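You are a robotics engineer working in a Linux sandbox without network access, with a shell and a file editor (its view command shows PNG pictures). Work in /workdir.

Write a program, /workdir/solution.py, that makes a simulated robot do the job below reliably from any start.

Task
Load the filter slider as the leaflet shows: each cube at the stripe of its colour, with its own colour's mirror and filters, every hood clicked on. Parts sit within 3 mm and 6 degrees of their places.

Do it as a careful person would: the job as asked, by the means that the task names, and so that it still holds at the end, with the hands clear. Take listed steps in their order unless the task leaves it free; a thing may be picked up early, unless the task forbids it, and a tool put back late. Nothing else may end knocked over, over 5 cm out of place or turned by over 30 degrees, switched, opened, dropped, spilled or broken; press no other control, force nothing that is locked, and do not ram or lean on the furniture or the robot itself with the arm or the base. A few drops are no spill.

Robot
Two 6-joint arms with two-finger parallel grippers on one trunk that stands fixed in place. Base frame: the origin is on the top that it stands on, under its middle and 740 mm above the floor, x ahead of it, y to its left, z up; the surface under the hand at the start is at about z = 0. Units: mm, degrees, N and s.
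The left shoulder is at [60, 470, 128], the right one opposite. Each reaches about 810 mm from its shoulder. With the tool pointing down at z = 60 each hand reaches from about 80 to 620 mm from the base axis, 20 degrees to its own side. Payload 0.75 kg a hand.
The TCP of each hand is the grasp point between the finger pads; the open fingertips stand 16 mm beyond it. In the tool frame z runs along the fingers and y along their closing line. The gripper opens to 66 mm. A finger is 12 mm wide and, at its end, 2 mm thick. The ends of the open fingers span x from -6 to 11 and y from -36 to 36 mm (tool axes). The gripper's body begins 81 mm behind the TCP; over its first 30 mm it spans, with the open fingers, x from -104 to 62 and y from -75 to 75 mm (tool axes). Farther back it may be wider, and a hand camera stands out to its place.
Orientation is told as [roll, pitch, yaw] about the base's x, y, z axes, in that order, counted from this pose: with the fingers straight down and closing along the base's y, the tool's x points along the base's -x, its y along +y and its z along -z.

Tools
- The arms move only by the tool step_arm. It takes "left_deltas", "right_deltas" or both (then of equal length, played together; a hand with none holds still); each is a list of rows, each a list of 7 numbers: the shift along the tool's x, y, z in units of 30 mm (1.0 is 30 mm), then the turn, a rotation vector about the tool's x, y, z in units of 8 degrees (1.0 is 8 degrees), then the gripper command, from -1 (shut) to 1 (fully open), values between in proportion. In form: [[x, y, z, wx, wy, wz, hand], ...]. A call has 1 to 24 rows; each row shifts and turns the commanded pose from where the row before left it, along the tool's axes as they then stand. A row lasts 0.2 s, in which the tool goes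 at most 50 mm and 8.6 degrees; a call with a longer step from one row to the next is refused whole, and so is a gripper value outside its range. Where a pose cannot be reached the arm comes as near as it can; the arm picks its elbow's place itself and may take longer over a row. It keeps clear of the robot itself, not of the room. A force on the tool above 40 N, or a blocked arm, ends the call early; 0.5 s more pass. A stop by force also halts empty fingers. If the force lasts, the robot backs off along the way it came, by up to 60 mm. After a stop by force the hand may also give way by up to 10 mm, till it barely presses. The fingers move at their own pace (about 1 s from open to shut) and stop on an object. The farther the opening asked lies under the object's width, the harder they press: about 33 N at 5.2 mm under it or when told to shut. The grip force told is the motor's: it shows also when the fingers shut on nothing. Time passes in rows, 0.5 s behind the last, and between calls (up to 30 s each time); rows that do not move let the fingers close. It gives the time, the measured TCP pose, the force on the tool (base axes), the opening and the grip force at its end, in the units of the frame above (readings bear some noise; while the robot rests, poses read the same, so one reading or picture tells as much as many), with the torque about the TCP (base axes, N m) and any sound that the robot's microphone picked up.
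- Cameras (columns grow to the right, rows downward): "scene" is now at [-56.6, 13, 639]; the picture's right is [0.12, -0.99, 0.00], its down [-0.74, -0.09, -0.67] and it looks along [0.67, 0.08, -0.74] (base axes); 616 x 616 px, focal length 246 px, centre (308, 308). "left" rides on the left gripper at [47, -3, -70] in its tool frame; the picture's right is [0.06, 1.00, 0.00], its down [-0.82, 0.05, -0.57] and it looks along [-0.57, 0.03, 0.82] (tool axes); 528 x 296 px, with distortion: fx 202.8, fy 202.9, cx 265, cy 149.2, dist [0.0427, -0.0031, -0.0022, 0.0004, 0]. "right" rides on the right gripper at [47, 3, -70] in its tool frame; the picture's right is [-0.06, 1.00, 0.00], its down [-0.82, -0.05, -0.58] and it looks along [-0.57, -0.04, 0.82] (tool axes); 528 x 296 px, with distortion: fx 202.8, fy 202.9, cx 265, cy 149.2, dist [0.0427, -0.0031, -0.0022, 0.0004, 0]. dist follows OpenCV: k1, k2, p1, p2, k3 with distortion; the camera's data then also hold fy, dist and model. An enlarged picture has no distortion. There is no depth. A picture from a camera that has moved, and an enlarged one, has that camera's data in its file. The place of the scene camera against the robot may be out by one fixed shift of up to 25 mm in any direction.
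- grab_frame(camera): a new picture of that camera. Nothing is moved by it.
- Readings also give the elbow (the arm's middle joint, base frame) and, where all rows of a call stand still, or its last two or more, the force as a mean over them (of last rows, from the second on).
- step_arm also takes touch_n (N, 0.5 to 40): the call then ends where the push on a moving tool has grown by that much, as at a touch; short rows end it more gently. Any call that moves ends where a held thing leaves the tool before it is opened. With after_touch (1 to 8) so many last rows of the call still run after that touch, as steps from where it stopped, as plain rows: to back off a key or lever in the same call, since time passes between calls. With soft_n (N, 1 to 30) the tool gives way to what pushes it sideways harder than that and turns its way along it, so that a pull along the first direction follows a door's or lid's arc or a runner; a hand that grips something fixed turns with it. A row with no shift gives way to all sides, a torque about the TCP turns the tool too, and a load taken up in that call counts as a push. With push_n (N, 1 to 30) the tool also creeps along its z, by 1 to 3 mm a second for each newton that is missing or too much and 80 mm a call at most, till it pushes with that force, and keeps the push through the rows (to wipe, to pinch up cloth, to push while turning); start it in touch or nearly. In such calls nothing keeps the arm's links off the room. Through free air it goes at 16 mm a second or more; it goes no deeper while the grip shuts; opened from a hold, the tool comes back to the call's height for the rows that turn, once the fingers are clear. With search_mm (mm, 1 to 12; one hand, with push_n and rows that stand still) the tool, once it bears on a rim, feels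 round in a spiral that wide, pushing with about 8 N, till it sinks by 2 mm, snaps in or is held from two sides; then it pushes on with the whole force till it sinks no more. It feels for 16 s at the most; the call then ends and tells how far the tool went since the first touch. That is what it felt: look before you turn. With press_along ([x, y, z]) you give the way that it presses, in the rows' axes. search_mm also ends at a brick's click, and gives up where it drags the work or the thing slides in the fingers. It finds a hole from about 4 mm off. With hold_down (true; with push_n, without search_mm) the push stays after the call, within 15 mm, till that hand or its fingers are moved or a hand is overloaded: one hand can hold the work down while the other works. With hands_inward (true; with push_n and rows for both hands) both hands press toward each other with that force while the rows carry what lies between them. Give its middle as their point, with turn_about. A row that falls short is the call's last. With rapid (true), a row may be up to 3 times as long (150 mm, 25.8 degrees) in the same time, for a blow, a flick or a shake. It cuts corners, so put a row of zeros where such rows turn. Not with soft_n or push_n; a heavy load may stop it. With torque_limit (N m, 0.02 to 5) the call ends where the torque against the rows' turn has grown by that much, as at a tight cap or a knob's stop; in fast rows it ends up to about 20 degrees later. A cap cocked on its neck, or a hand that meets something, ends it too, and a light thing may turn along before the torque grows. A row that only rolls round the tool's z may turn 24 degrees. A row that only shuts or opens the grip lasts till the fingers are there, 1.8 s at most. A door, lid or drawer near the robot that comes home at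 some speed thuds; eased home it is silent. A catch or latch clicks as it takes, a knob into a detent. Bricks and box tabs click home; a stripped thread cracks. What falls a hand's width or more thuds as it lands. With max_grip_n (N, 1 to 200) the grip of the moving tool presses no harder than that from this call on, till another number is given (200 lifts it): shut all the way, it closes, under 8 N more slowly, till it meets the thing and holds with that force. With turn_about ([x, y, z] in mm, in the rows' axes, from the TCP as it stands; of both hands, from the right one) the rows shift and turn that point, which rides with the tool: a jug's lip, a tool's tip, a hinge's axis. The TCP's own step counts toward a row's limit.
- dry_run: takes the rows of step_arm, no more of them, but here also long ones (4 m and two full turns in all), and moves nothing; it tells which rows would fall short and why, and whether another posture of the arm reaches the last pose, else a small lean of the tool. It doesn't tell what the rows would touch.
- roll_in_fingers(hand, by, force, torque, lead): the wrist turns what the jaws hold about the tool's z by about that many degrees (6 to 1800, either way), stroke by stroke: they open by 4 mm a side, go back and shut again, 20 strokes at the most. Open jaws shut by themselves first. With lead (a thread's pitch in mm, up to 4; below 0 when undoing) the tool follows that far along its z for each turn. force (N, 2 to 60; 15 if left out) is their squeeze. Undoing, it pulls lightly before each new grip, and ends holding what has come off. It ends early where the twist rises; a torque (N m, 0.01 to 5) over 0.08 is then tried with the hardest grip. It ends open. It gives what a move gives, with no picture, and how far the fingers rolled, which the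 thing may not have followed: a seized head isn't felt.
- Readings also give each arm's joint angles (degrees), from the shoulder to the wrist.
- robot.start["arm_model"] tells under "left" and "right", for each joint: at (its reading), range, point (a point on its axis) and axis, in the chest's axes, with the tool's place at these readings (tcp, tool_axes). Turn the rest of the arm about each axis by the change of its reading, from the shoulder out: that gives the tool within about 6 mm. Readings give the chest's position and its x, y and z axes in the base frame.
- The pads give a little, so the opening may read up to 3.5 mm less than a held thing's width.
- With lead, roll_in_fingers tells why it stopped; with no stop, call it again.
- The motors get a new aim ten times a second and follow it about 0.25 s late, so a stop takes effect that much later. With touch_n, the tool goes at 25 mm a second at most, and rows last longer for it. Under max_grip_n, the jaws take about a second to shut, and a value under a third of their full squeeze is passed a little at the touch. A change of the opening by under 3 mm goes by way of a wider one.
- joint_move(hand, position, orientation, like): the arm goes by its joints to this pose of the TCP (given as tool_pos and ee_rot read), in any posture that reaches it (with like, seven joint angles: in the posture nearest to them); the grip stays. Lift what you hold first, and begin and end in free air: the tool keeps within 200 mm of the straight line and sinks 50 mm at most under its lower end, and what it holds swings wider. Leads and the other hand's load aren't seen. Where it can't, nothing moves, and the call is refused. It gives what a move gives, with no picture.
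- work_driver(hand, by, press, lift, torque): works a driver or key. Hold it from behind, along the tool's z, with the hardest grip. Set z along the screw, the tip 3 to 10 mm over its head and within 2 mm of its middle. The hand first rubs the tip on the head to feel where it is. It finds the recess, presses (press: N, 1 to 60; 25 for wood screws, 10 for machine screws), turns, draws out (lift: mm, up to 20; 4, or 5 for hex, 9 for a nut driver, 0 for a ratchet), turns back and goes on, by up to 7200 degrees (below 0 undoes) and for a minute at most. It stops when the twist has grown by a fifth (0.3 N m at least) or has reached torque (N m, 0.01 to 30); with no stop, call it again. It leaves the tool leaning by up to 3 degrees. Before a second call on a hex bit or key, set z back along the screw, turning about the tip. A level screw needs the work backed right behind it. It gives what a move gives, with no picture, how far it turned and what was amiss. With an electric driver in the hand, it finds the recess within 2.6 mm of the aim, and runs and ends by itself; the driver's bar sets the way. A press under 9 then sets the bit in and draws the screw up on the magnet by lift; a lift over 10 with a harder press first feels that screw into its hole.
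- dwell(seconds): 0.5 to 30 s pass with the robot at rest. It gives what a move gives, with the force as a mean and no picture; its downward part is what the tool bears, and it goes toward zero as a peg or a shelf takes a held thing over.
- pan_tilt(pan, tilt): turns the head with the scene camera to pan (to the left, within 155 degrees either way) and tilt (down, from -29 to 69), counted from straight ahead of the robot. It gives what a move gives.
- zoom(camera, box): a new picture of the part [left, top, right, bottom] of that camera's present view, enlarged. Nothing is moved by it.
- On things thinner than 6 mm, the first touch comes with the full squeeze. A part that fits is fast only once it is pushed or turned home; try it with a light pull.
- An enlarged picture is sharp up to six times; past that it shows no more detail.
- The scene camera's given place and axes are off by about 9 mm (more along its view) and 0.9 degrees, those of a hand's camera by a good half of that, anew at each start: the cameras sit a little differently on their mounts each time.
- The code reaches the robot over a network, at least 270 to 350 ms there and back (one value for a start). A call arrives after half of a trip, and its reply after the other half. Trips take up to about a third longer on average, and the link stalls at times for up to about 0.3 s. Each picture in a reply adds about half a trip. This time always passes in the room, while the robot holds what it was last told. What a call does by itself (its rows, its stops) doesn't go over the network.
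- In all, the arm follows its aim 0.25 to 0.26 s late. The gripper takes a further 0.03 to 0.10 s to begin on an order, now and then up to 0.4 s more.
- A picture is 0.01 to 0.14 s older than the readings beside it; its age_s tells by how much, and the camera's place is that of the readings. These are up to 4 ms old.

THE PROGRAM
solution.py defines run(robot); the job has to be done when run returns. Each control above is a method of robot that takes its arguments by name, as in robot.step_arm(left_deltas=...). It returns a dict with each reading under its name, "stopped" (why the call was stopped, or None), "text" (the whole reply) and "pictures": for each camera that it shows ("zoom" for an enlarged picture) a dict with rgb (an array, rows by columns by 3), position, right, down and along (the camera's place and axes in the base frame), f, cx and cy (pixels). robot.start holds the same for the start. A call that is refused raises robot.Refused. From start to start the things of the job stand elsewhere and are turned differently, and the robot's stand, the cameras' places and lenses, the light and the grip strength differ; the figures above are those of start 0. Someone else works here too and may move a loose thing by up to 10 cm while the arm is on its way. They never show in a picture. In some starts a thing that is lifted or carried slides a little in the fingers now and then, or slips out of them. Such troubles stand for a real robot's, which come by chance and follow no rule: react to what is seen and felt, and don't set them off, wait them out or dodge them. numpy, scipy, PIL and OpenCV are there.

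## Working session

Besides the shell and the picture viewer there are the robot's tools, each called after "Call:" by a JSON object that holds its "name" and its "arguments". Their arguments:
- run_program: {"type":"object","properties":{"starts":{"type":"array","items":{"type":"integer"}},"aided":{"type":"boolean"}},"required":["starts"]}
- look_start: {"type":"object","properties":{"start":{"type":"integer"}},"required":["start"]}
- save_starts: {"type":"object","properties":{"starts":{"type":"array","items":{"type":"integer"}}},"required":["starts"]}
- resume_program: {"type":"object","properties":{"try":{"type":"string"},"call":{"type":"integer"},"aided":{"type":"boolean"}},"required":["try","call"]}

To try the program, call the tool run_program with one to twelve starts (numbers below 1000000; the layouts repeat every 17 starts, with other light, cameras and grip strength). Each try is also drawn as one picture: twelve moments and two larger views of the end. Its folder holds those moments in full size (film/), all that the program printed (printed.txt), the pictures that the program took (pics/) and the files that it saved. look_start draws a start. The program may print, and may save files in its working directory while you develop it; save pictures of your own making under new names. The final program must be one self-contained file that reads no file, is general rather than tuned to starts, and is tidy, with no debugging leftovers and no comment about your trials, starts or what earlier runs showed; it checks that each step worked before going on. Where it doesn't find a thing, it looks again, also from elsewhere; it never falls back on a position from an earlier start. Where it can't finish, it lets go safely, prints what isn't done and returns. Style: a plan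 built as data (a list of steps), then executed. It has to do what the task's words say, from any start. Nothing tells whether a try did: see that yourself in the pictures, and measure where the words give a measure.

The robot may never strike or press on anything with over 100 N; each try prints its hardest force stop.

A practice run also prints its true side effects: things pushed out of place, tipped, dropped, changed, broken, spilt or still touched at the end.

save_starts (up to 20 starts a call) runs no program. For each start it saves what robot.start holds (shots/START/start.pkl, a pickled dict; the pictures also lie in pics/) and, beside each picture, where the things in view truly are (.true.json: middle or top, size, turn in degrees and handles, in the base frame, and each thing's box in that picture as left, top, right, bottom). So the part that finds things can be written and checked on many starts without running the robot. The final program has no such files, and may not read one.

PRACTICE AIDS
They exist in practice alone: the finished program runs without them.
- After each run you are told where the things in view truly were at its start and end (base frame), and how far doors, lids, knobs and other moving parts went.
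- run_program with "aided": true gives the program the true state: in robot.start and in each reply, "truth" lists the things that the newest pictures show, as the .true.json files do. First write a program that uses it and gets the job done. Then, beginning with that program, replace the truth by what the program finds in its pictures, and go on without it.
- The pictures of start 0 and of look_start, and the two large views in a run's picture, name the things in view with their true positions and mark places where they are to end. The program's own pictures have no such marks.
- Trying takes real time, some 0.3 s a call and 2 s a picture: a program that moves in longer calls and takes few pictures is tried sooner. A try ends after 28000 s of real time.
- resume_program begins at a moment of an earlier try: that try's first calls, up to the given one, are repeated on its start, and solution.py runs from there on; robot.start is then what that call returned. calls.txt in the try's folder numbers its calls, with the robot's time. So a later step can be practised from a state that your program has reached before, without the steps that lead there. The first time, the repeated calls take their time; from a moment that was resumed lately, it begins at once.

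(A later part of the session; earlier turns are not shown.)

Call:
{"name": "run_program", "arguments": {"starts": [6], "aided": true}}

```text
start 6: the program ran to its end; ended at 7 s after 15 calls; force stops 0; side effects: none; picture: runs/002_start6/film.png
truly, at the start (base frame, mm): filter slider middle [190.0, 166.0, 13.0], turned -91.0 degrees; filter cube middle [253.0, -207.0, 18.0], turned -16.0 degrees; mirror middle [206.0, 425.0, 27.0], turned -93.0 degrees; narrow filter middle [251.0, 363.0, 27.0], turned -93.0 degrees; wide filter middle [254.0, 423.0, 27.0], turned -93.0 degrees; filter cube middle [389.0, -288.0, 18.0], turned -176.0 degrees; mirror middle [299.0, 361.0, 27.0], turned -93.0 degrees; narrow filter middle [209.0, 485.0, 27.0], turned -93.0 degrees; wide filter middle [305.0, 481.0, 27.0], turned -93.0 degrees; filter cube middle [201.0, -42.0, 18.0], turned 157.0 degrees; mirror middle [257.0, 483.0, 27.0], turned -93.0 degrees; narrow filter middle [302.0, 421.0, 27.0], turned -93.0 degrees; wide filter middle [203.0, 365.0, 27.0], turned -93.0 degrees; light hood middle [338.0, -81.0, 19.0], turned 77.0 degrees; light hood middle [432.0, -54.0, 19.0], turned -25.0 degrees; light hood middle [356.0, -173.0, 19.0], turned 48.0 degrees
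truly, at the end (base frame, mm): filter slider middle [190.0, 166.0, 13.0], turned -91.0 degrees; filter cube middle [253.0, -207.0, 18.0], turned -16.0 degrees; mirror middle [206.0, 425.0, 27.0], turned -93.0 degrees; narrow filter middle [251.0, 363.0, 27.0], turned -93.0 degrees; wide filter middle [254.0, 423.0, 27.0], turned -93.0 degrees; filter cube middle [389.0, -288.0, 18.0], turned -176.0 degrees; mirror middle [299.0, 361.0, 27.0], turned -93.0 degrees; narrow filter middle [209.0, 485.0, 27.0], turned -93.0 degrees; wide filter middle [305.0, 481.0, 27.0], turned -93.0 degrees; filter cube middle [201.0, -42.0, 18.0], turned 157.0 degrees; mirror middle [257.0, 483.0, 27.0], turned -93.0 degrees; narrow filter middle [302.0, 421.0, 27.0], turned -93.0 degrees; wide filter middle [203.0, 365.0, 27.0], turned -93.0 degrees; light hood middle [338.0, -81.0, 19.0], turned 77.0 degrees; light hood middle [432.0, -54.0, 19.0], turned -25.0 degrees; light hood middle [356.0, -173.0, 19.0], turned 48.0 degrees
0.9783,  0.    ]), 'down': array([-0.7726, -0.1636, -0.6135]), 'along': array([ 0.6002,  0.1271, -0.7897]), 'f': 2989.6, 'cx': 1039.5, 'cy': 596.8, 'age_s': 0.104} None
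[240, 253, 304, 317] (616, 616, 3) {'position': array([-64. ,  20.3, 631.4]), 'right': array([ 0.2072, -0.9783,  0.    ]), 'down': array([-0.7726, -0.1636, -0.6135]), 'along': array([ 0.6002,  0.1271, -0.7897]), 'f': 2989.6, 'cx': 654.5, 'cy': 529.4, 'age_s': 0.076} None
[280, 260, 344, 324] (616, 616, 3) {'position': array([-64. ,  20.3, 631.4]), 'right': array([ 0.2072, -0.9783,  0.    ]), 'down': array([-0.7726, -0.1636, -0.6135]), 'along': array([ 0.6002,  0.1271, -0.7897]), 'f': 2989.6, 'cx': 269.5, 'cy': 462.0, 'age_s': 0.091} None
[120, 285, 220, 385] (616, 616, 3) {'position': array([-64. ,  20.3, 631.4]), 'right': array([ 0.2072, -0.9783,  0.    ]), 'down': array([-0.7726, -0.1636, -0.6135]), 'along': array([ 0.6002,  0.1271, -0.7897]), 'f': 1913.3, 'cx': 1158.1, 'cy': 141.7, 'age_s': 0.096} None
[200, 315, 335, 450] (616, 616, 3) {'position': array([-64. ,  20.3, 631.4]), 'right': array([ 0.2072, -0.9783,  0.    ]), 'down': array([-0.7726, -0.1636, -0.6135]), 'along': array([ 0.6002,  0.1271, -0.7897]), 'f': 1417.3, 'cx': 492.8, 'cy': -31.9, 'age_s': 0.098} None
[340, 367, 392, 419] (616, 616, 3) {'position': array([-64. ,  20.3, 631.4]), 'right': array([ 0.2072, -0.9783,  0.    ]), 'down': array([-0.7726, -0.1636, -0.6135]), 'along': array([ 0.6002,  0.1271, -0.7897]), 'f': 3679.5, 'cx': -379.1, 'cy': -698.9, 'age_s': 0.093} None
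[420, 360, 472, 412] (616, 616, 3) {'position': array([-64. ,  20.3, 631.4]), 'right': array([ 0.2072, -0.9783,  0.    ]), 'down': array([-0.7726, -0.1636, -0.6135]), 'along': array([ 0.6002,  0.1271, -0.7897]), 'f': 3679.5, 'cx': -1326.8, 'cy': -616.0, 'age_s': 0.098} None
[452, 312, 504, 364] (616, 616, 3) {'position': array([-64. ,  20.3, 631.4]), 'right': array([ 0.2072, -0.9783,  0.    ]), 'down': array([-0.7726, -0.1636, -0.6135]), 'along': array([ 0.6002,  0.1271, -0.7897]), 'f': 3679.5, 'cx': -1705.8, 'cy': -47.4, 'age_s': 0.103} None
[360, 295, 450, 385] (616, 616, 3) {'position': array([-64. ,  20.3, 631.4]), 'right': array([ 0.2072, -0.9783,  0.    ]), 'down': array([-0.7726, -0.1636, -0.6135]), 'along': array([ 0.6002,  0.1271, -0.7897]), 'f': 2125.9, 'cx': -355.9, 'cy': 89.0, 'age_s': 0.085} None
6.84 times; it has an f, cx and cy of its own
dict_keys(['stopped', 'text', '6.84 times; it has an f, cx and cy of its own', 'truth', 'pictures'])
```

```bash
cd /workdir; ls -R runs/002_start6; head -c 1500 runs/002_start6/printed.txt; cat runs/002_start6/calls.txt | head -20
```

```text
runs/002_start6:
calls.txt
film
film.png
pics
printed.txt
solution.py

runs/002_start6/film:
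00_0s.png
01_0s.png
02_0s.png
03_6s.png
04_6s.png
05_6s.png
06_6s.png
07_6s.png
08_6s.png
09_7s.png
10_7s.png
11_7s.png

runs/002_start6/pics:
000_left.json
000_left.png
000_right.json
000_right.png
000_scene.json
000_scene.png
001_zoom.json
001_zoom.png
002_zoom.json
002_zoom.png
003_zoom.json
003_zoom.png
004_zoom.json
004_zoom.png
005_zoom.json
005_zoom.png
006_zoom.json
006_zoom.png
007_zoom.json
007_zoom.png
008_zoom.json
008_zoom.png
009_zoom.json
009_zoom.png
010_zoom.json
010_zoom.png
011_zoom.json
011_zoom.png
012_zoom.json
012_zoom.png
014_zoom.json
014_zoom.png
015_zoom.json
015_zoom.png
016_zoom.json
016_zoom.png
['Refused', '_answer', '_n', 'start']
[160, 165, 360, 335] (616, 616, 3) {'position': array([-64. ,  20.3, 631.4]), 'right': array([ 0.2072, -0.9783,  0.    ]), 'down': array([-0.7726, -0.1636, -0.6135]), 'along': array([ 0.6002,  0.1271, -0.7897]), 'f': 956.7, 'cx': 455.8, 'cy': 486.6, 'age_s': 0.08} None
[160, 183, 224, 247] (616, 616, 3) {'position': array([-64. ,  20.3, 631.4]), 'right': array([ 0.2072, -0.9783,  0.    ]), 'down': array([-0.7726, -0.1636, -0.6135]), 'along': array([ 0.6002,  0.1271, -0.7897]), 'f': 2989.6, 'cx': 1424.5, 'cy': 1203.1, 'age_s': 0.085} None
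[200, 188, 264, 252] (616, 616, 3) {'position': array([-64. ,  20.3, 631.4]), 'right': array([ 0.2072, -0.9783,  0.    ]), 'down': array([-0.7726, -0.1636, -0.6135]), 'along': array([ 0.6002,  0.1271, -0.7897]), 'f': 2989.6, 'cx': 1039.5, 'cy': 1155.0, 'age_s': 0.087} None
[242, 194, 306, 258] (616, 616, 3) {'position': array([-64. ,  20.3, 631.4]), 'right': array([ 0.2072, -0.9783,  0.    ]), 'down': array([-0.7726, -0.1636, -0.6135]), 'along': array([ 0.6002,  0.1271, -0.7897]), 'f': 2989.6, 'cx': 635.2, 'cy': 1097.2, 'age_s': 0.089} None
[288, 200, 352, 264] (616, 616, 3) {'position': array([-64. ,  20.3, 631.4]), 'right': array([ 0.2072, -0.9783,  0.    ]), 'down': array([-0.7726, -0.1636, -0.6135]), 'along': array([ 0.6002,  0.1271, -0.7897]), 'f': 2989.6, 'cx': 192.5, 'cy': 1039.5, 'age_s': 0.084} None
[160, 240, 224, 304] (616, 616, 3) {'position': array([-64. ,  20.3, 631.4]), 'right': array([ 0.21 0.2 s zoom
2 0.7 s zoom
3 1.2 s zoom
4 1.7 s zoom
5 2.1 s zoom
6 2.6 s zoom
7 3.1 s zoom
8 3.5 s zoom
9 4.0 s zoom
10 4.5 s zoom
11 5.0 s zoom
12 5.5 s zoom
13 5.9 s zoom
14 6.4 s zoom
15 6.9 s zoom
```

View /workdir/runs/002_start6/film.png

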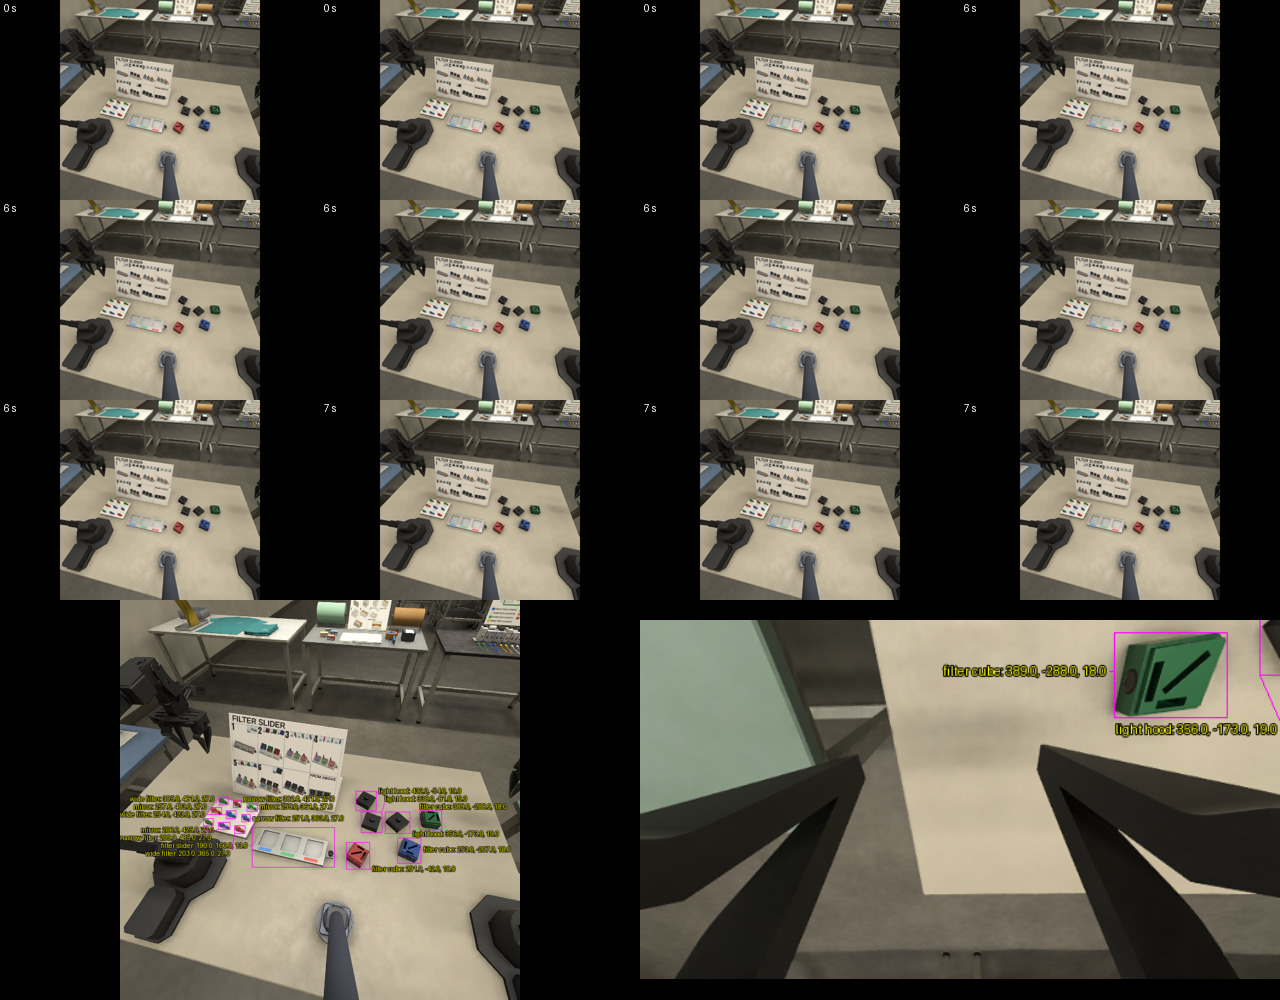

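```bash
cd /workdir; python3 -c "
import cv2,numpy as np
P='runs/002_start6/pics/%03d_zoom.png'
r=lambda i:cv2.imread(P%i)
cv2.imwrite('tmp/a.png',np.vstack([np.hstack([r(2),r(3)]),np.hstack([r(4),r(5)])]))
cv2.imwrite('tmp/b.png',np.vstack([np.hstack([r(6),r(7)]),np.hstack([r(8),r(9)])]))
cv2.imwrite('tmp/c.png',np.vstack([np.hstack([r(10),r(11),r(16)]),np.hstack([r(12),r(14),r(15)])]))
"
```

```text
(no output)
```

View /workdir/tmp/a.png

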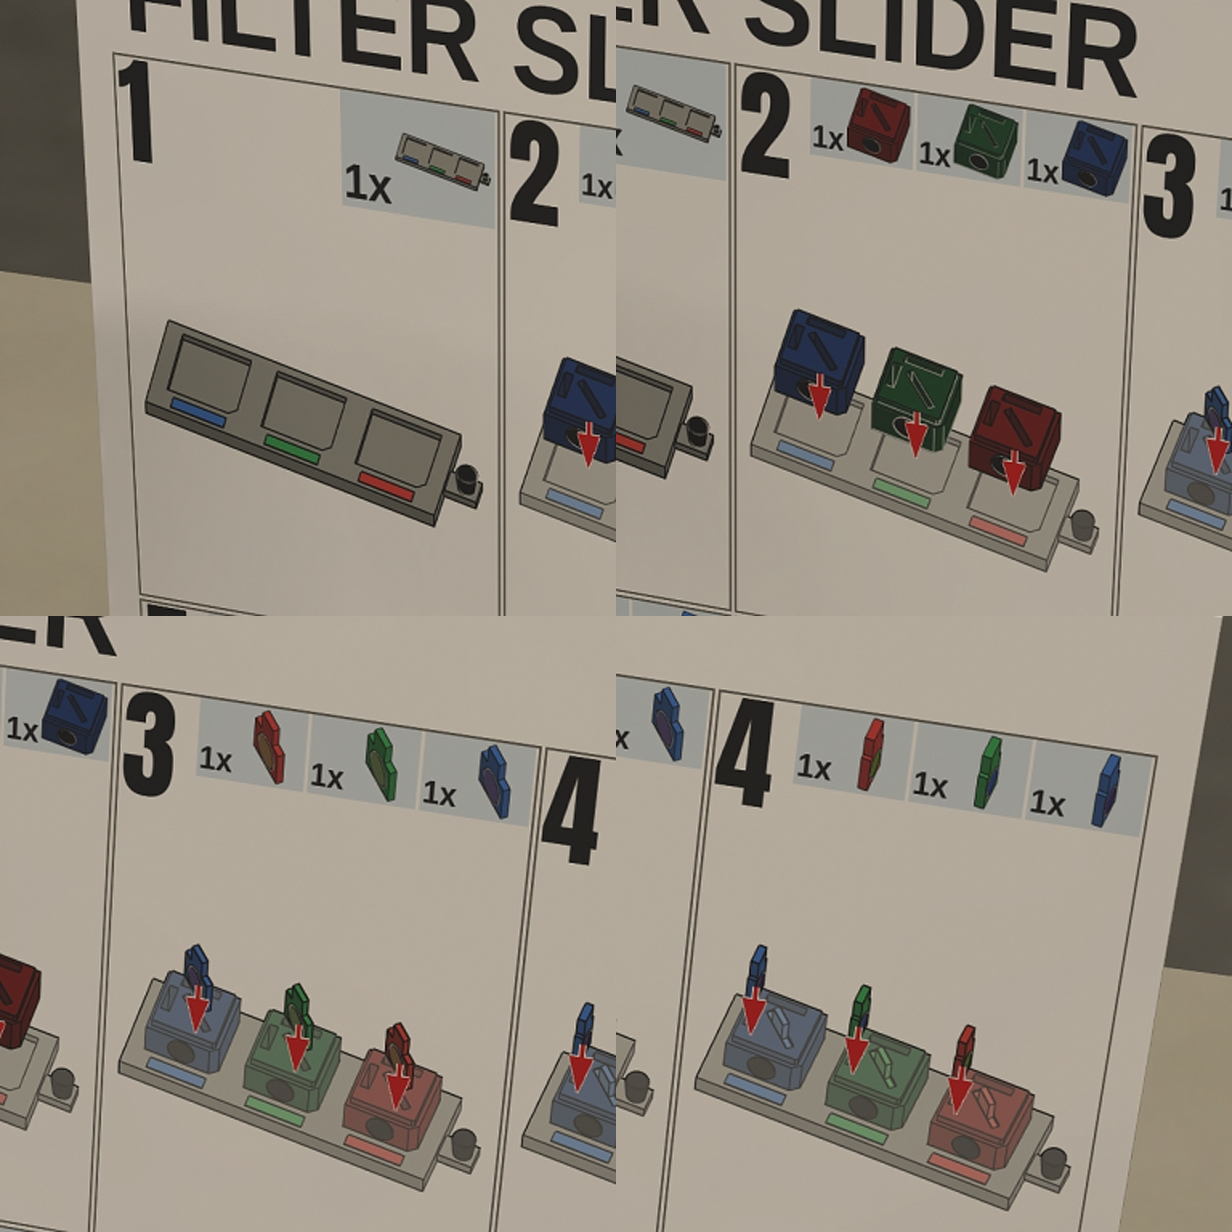

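View /workdir/tmp/b.png

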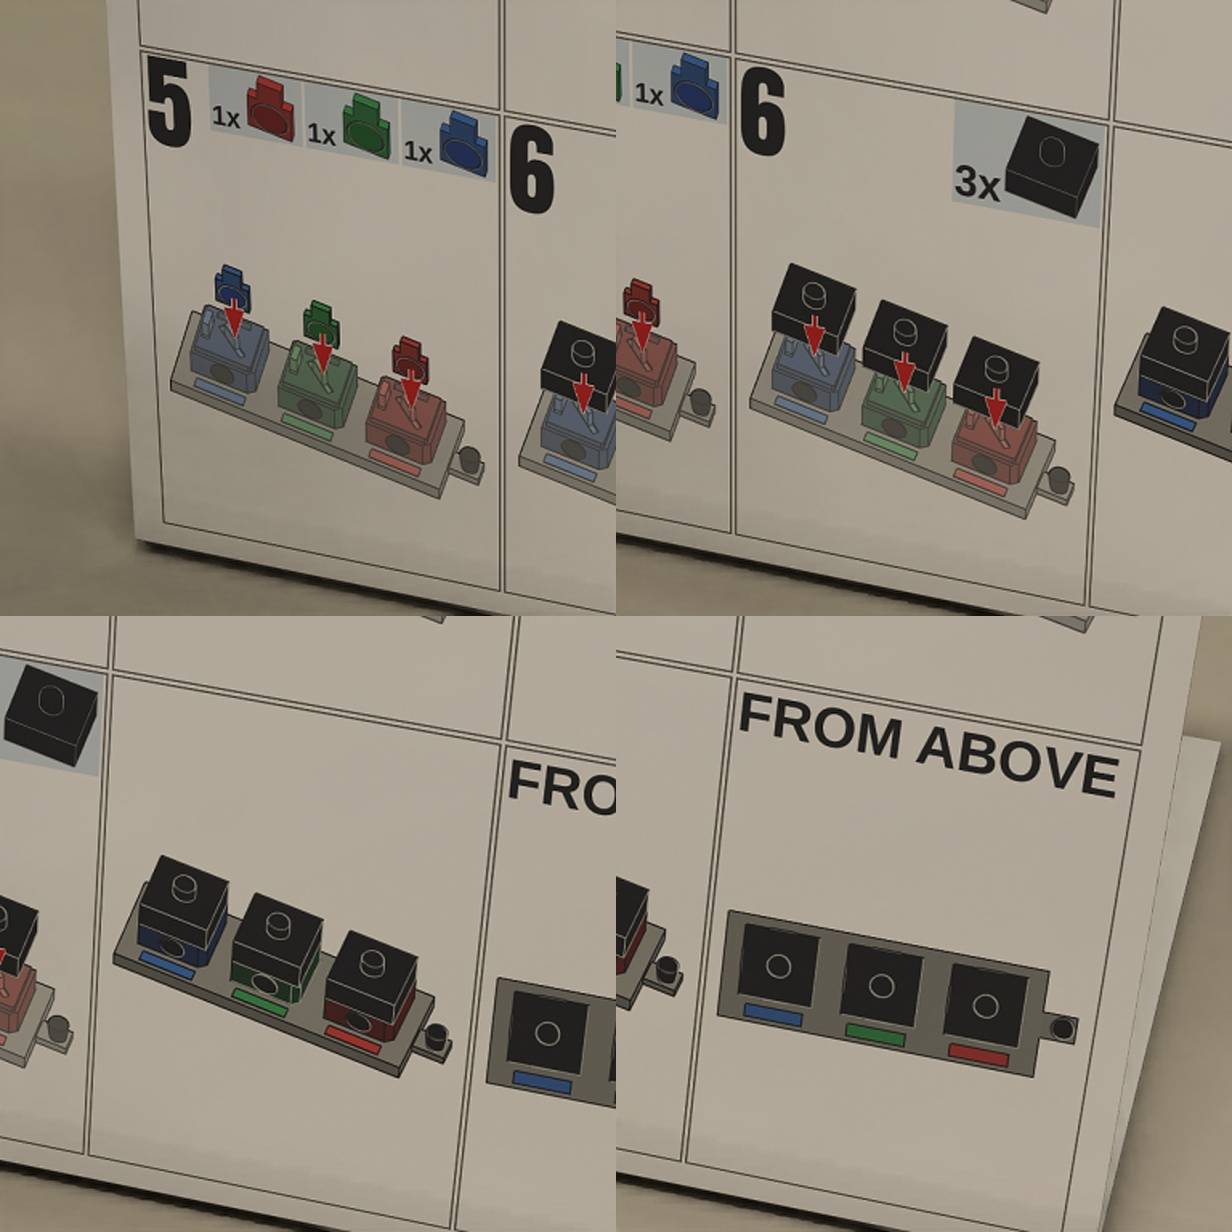

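View /workdir/tmp/c.png

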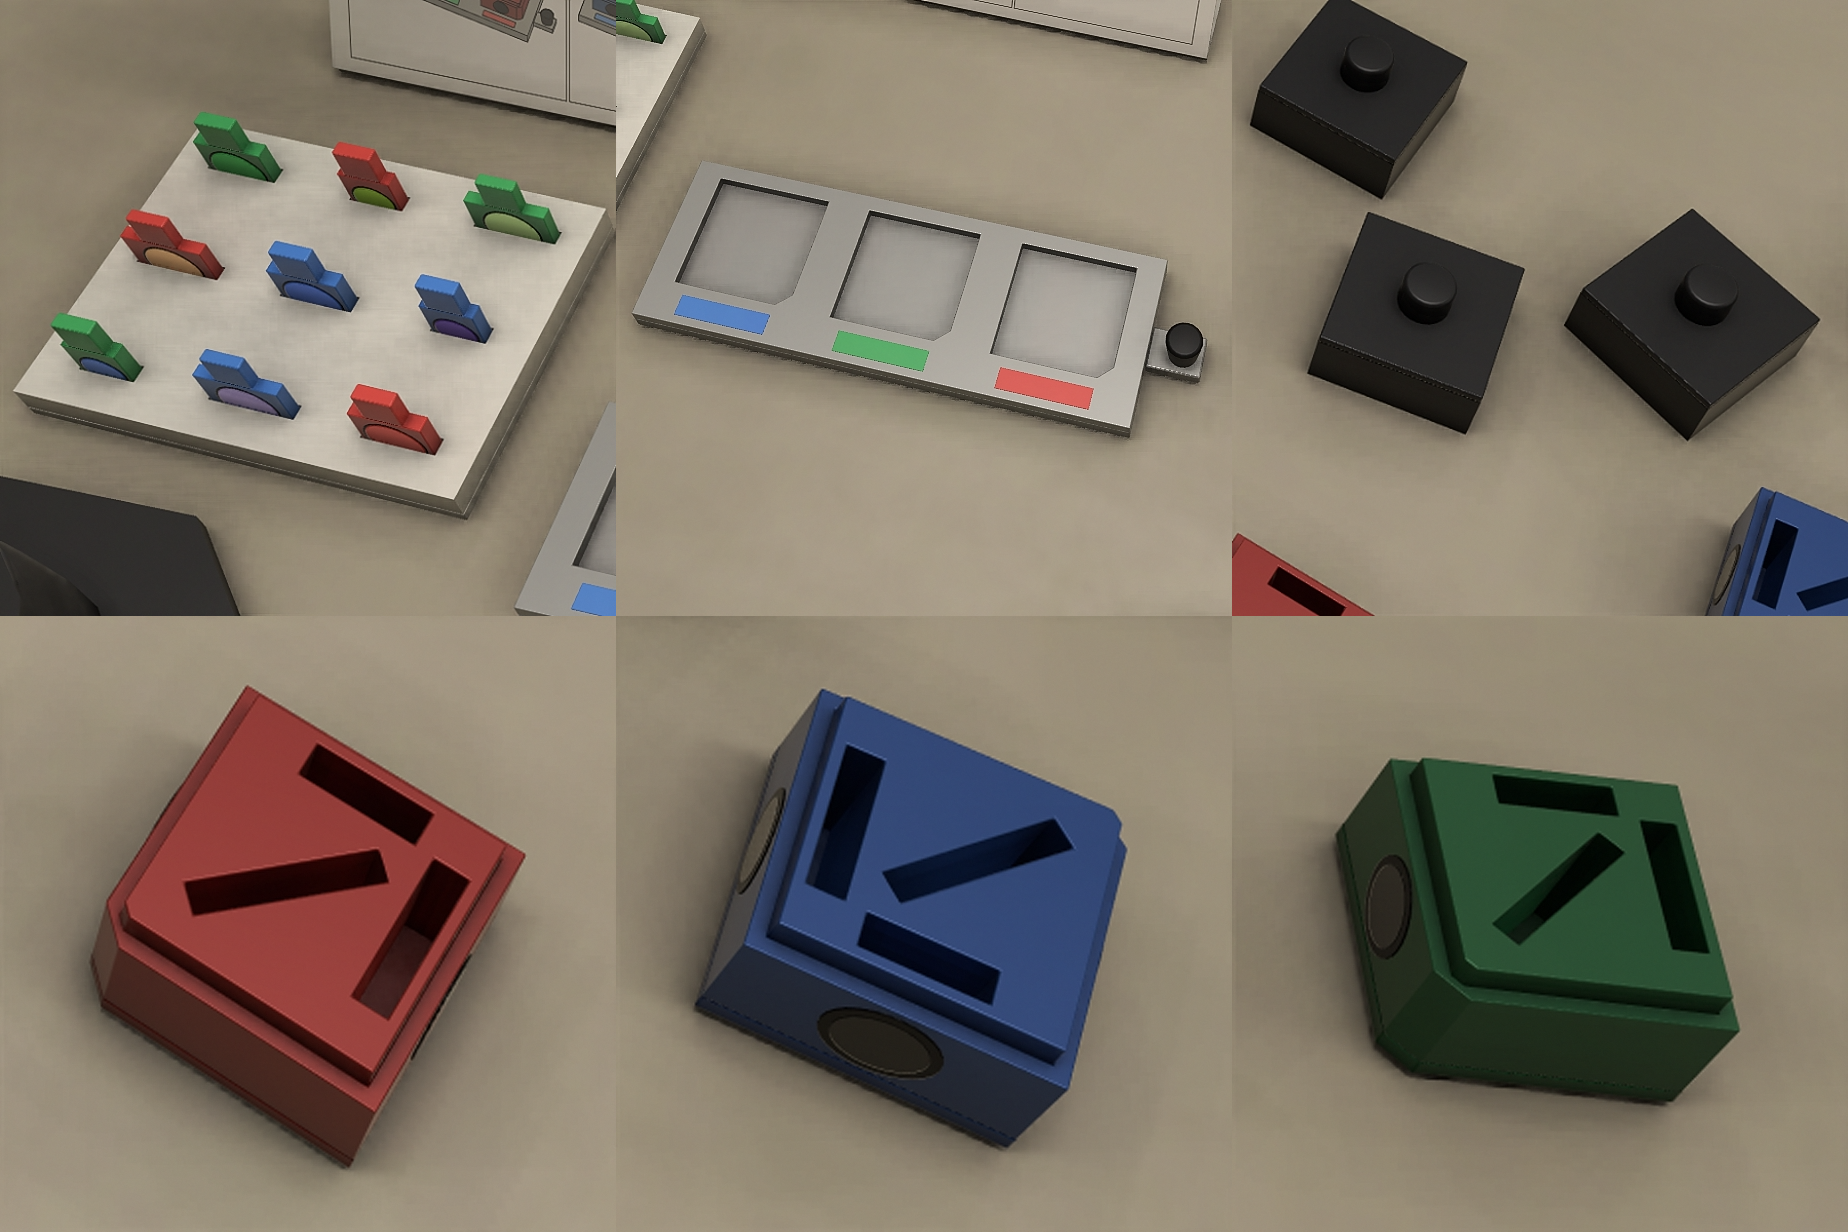

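```bash
cd /workdir; cat > solution.py <<'E'
import numpy as np, time, os, sys
def show(tag,r,t0,h='right'):
    print(tag,'real %.1f'%(time.time()-t0),'t',r.get('time'),r[h+'_tool_pos'],r[h+'_ee_rot'],'F',r[h+'_force'],r[h+'_finger_gap'],r[h+'_joint angles'],list(r.get('pictures',{}).keys()),r['stopped'])
def run(robot):
    print(os.getcwd(), os.listdir('.'), os.path.exists('/workdir/shots'), os.cpu_count())
    t0=time.time(); show('start',robot.start,t0)
    t0=time.time(); r=robot.step_arm(right_deltas=[[0,0,0,0,0,0,1]]); show('zero',r,t0)
    print(r['text']); print(r.keys())
    t0=time.time(); r=robot.step_arm(right_deltas=[[0,0,0,0,0,0,1]]); show('zero',r,t0)
    t0=time.time(); r=robot.step_arm(right_deltas=[[0.5,1,0,0,0,0,1]]*6); show('move 90,180',r,t0)
    t0=time.time(); r=robot.dwell(seconds=0.5); show('dwell',r,t0)
    t0=time.time(); r=robot.dwell(seconds=2); show('dwell',r,t0)
    t0=time.time(); r=robot.step_arm(right_deltas=[[0,0,0,0,0,0,1]]); show('zero',r,t0)
    t0=time.time(); r=robot.step_arm(right_deltas=[[0,0,1,0,0,0,1]]*3); show('down 90',r,t0)
    for i in range(6):
        t0=time.time(); r=robot.step_arm(right_deltas=[[0,1/30,0,0,0,0,1]]); show('y+1',r,t0)
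    for i in range(8):
        t0=time.time(); r=robot.step_arm(right_deltas=[[0,-1/30,0,0,0,0,1]]); show('y-1',r,t0)
    for i in range(6):
        t0=time.time(); r=robot.step_arm(right_deltas=[[0,0,-1/30,0,0,0,1]]); show('up1',r,t0)
    t0=time.time(); r=robot.dry_run(right_deltas=[[0,20,0,0,0,0,1]]); print(r, time.time()-t0)
    t0=time.time(); r=robot.joint_move(hand='right',position=[300,-200,150],orientation=[0,0,30]); show('jm',r,t0); print(r['text'])
    t0=time.time(); r=robot.joint_move(hand='right',position=[301,-200,150],orientation=[0,0,30]); show('jm',r,t0)
    t0=time.time(); r=robot.joint_move(hand='right',position=[302,-200,150],orientation=[0,0,30]); show('jm',r,t0)
    t0=time.time(); r=robot.joint_move(hand='right',position=[303,-200,150],orientation=[0,0,30]); show('jm',r,t0)
    t0=time.time(); r=robot.joint_move(hand='right',position=[303,-200,150],orientation=[10,-20,30]); show('jm',r,t0)
    t0=time.time(); r=robot.grab_frame(camera='right'); print(time.time()-t0, r['text'], {k:v for k,v in r['pictures']['right'].items() if k!='rgb'})
    t0=time.time(); r=robot.zoom(camera='right',box=[200,100,330,200]); print(time.time()-t0, r['text'], {k:(v if k!='rgb' else v.shape) for k,v in r['pictures']['zoom'].items()})
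    t0=time.time(); r=robot.zoom(camera='right',box=[116,0,412,296]); print(time.time()-t0, r['text'], {k:(v if k!='rgb' else v.shape) for k,v in r['pictures']['zoom'].items()})
    t0=time.time(); r=robot.zoom(camera='right',box=[0,0,528,296]); print(time.time()-t0, r['text'], {k:(v if k!='rgb' else v.shape) for k,v in r['pictures']['zoom'].items()})
    t0=time.time(); r=robot.pan_tilt(pan=0,tilt=55); show('pt',r,t0)
    print(r['truth'][:2])
E
```

```text
(no output)
```

Call:
{"name": "run_program", "arguments": {"starts": [6], "aided": true}}

```text
start 6: the program ran to its end; ended at 41 s after 38 calls; force stops 0; side effects: none; picture: runs/003_start6/film.png
truly, at the start (base frame, mm): filter slider middle [190.0, 166.0, 13.0], turned -91.0 degrees; filter cube middle [253.0, -207.0, 18.0], turned -16.0 degrees; mirror middle [206.0, 425.0, 27.0], turned -93.0 degrees; narrow filter middle [251.0, 363.0, 27.0], turned -93.0 degrees; wide filter middle [254.0, 423.0, 27.0], turned -93.0 degrees; filter cube middle [389.0, -288.0, 18.0], turned -176.0 degrees; mirror middle [299.0, 361.0, 27.0], turned -93.0 degrees; narrow filter middle [209.0, 485.0, 27.0], turned -93.0 degrees; wide filter middle [305.0, 481.0, 27.0], turned -93.0 degrees; filter cube middle [201.0, -42.0, 18.0], turned 157.0 degrees; mirror middle [257.0, 483.0, 27.0], turned -93.0 degrees; narrow filter middle [302.0, 421.0, 27.0], turned -93.0 degrees; wide filter middle [203.0, 365.0, 27.0], turned -93.0 degrees; light hood middle [338.0, -81.0, 19.0], turned 77.0 degrees; light hood middle [432.0, -54.0, 19.0], turned -25.0 degrees; light hood middle [356.0, -173.0, 19.0], turned 48.0 degrees
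truly, at the end (base frame, mm): filter slider middle [190.0, 166.0, 13.0], turned -91.0 degrees; filter cube middle [253.0, -207.0, 18.0], turned -16.0 degrees; mirror middle [206.0, 425.0, 27.0], turned -93.0 degrees; narrow filter middle [251.0, 363.0, 27.0], turned -93.0 degrees; wide filter middle [254.0, 423.0, 27.0], turned -93.0 degrees; filter cube middle [389.0, -288.0, 18.0], turned -176.0 degrees; mirror middle [299.0, 361.0, 27.0], turned -93.0 degrees; narrow filter middle [209.0, 485.0, 27.0], turned -93.0 degrees; wide filter middle [305.0, 481.0, 27.0], turned -93.0 degrees; filter cube middle [201.0, -42.0, 18.0], turned 157.0 degrees; mirror middle [257.0, 483.0, 27.0], turned -93.0 degrees; narrow filter middle [302.0, 421.0, 27.0], turned -93.0 degrees; wide filter middle [203.0, 365.0, 27.0], turned -93.0 degrees; light hood middle [338.0, -81.0, 19.0], turned 77.0 degrees; light hood middle [432.0, -54.0, 19.0], turned -25.0 degrees; light hood middle [356.0, -173.0, 19.0], turned 48.0 degrees
rasp_force: 0.2
right_joint angles: [48.4, 2.4, 0.0, 103.3, -0.2, 75.2, 18.7]
right_elbow: [108.1, -417.0, 424.2]
chest position: [0.1, 0.1, 128.0]
chest axes: [[1.0, 0.0, 0.0], [0.0, 1.0, 0.0], [0.0, 0.0, 1.0]]
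head pan, tilt: [12.0, 52.2]
jm real 0.8 t 33.7 [298.5, -202.8, 144.6] [-0.5, 0.8, 29.9] F [-5.2, -6.3, -2.5] 66.2 [48.4, 2.5, 0.0, 103.1, -0.2, 75.4, 18.5] [] None
jm real 1.3 t 34.7 [298.8, -202.2, 144.2] [-0.5, 0.9, 30.0] F [-5.9, -7.6, -2.4] 66.2 [48.4, 2.7, 0.0, 103.0, -0.2, 75.4, 18.4] [] None
jm real 0.8 t 35.8 [300.6, -202.3, 144.9] [-0.4, 0.8, 30.0] F [-5.6, -6.4, -2.5] 66.2 [48.1, 2.8, 0.0, 102.7, -0.2, 75.4, 18.2] [] None
jm real 1.0 t 37.3 [302.1, -200.2, 141.5] [9.3, -18.6, 30.2] F [5.6, 7.2, 0.5] 66.2 [45.9, -9.0, 0.0, 119.5, 5.4, 49.3, 11.3] [] None
1.1447508335113525 taken {'position': array([ 249. , -241.1,  192.4]), 'right': array([-0.4918,  0.8532,  0.1738]), 'down': array([0.5851, 0.1759, 0.7916]), 'along': array([ 0.6448,  0.491 , -0.5857]), 'f': 202.8, 'cx': 265.0, 'cy': 149.2, 'fy': 202.9, 'dist': array([ 0.0427, -0.0031, -0.0022,  0.0004,  0.    ]), 'model': 'radial', 'age_s': 0.077}
0.9541552066802979 2.97 times; it has an f, cx and cy of its own {'position': array([ 249.2, -241.3,  192.5]), 'right': array([-0.4919,  0.8527,  0.1757]), 'down': array([0.586 , 0.1749, 0.7912]), 'along': array([ 0.6439,  0.4922, -0.5858]), 'f': 602.2, 'cx': 263.9, 'cy': 145.4, 'age_s': 0.099, 'rgb': (296, 528, 3)}
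0.8930649757385254 1.02 times; it has an f, cx and cy of its own {'position': array([ 249.2, -241.4,  192.5]), 'right': array([-0.4918,  0.8528,  0.1758]), 'down': array([0.586 , 0.1749, 0.7912]), 'along': array([ 0.6439,  0.4921, -0.5858]), 'f': 207.3, 'cx': 264.9, 'cy': 148.5, 'age_s': 0.094, 'rgb': (296, 528, 3)}
0.867387056350708 1.02 times; it has an f, cx and cy of its own {'position': array([ 249.1, -241.4,  192.5]), 'right': array([-0.4918,  0.8528,  0.1758]), 'down': array([0.5861, 0.1749, 0.7911]), 'along': array([ 0.6439,  0.4921, -0.5858]), 'f': 207.3, 'cx': 264.9, 'cy': 148.5, 'age_s': 0.089, 'rgb': (296, 528, 3)}
pt real 0.8 t 40.8 [301.9, -200.3, 141.6] [9.5, -18.7, 30.2] F [5.2, 5.9, -2.6] 66.2 [45.7, -9.1, 0.0, 119.6, 5.7, 49.2, 11.0] [] None
[{'name': 'filter slider', 'centre': [190.0, 166.0, 13.0], 'size': [266.0, 84.0, 26.0], 'yaw': -91.0, 'tilt': 0, 'foot_top_z': [0.0, 26.0]}, {'name': 'filter cube', 'centre': [253.0, -207.0, 18.0], 'size': [56.0, 56.0, 36.0], 'yaw': -16.0, 'tilt': 0, 'foot_top_z': [0.0, 36.0]}]
```

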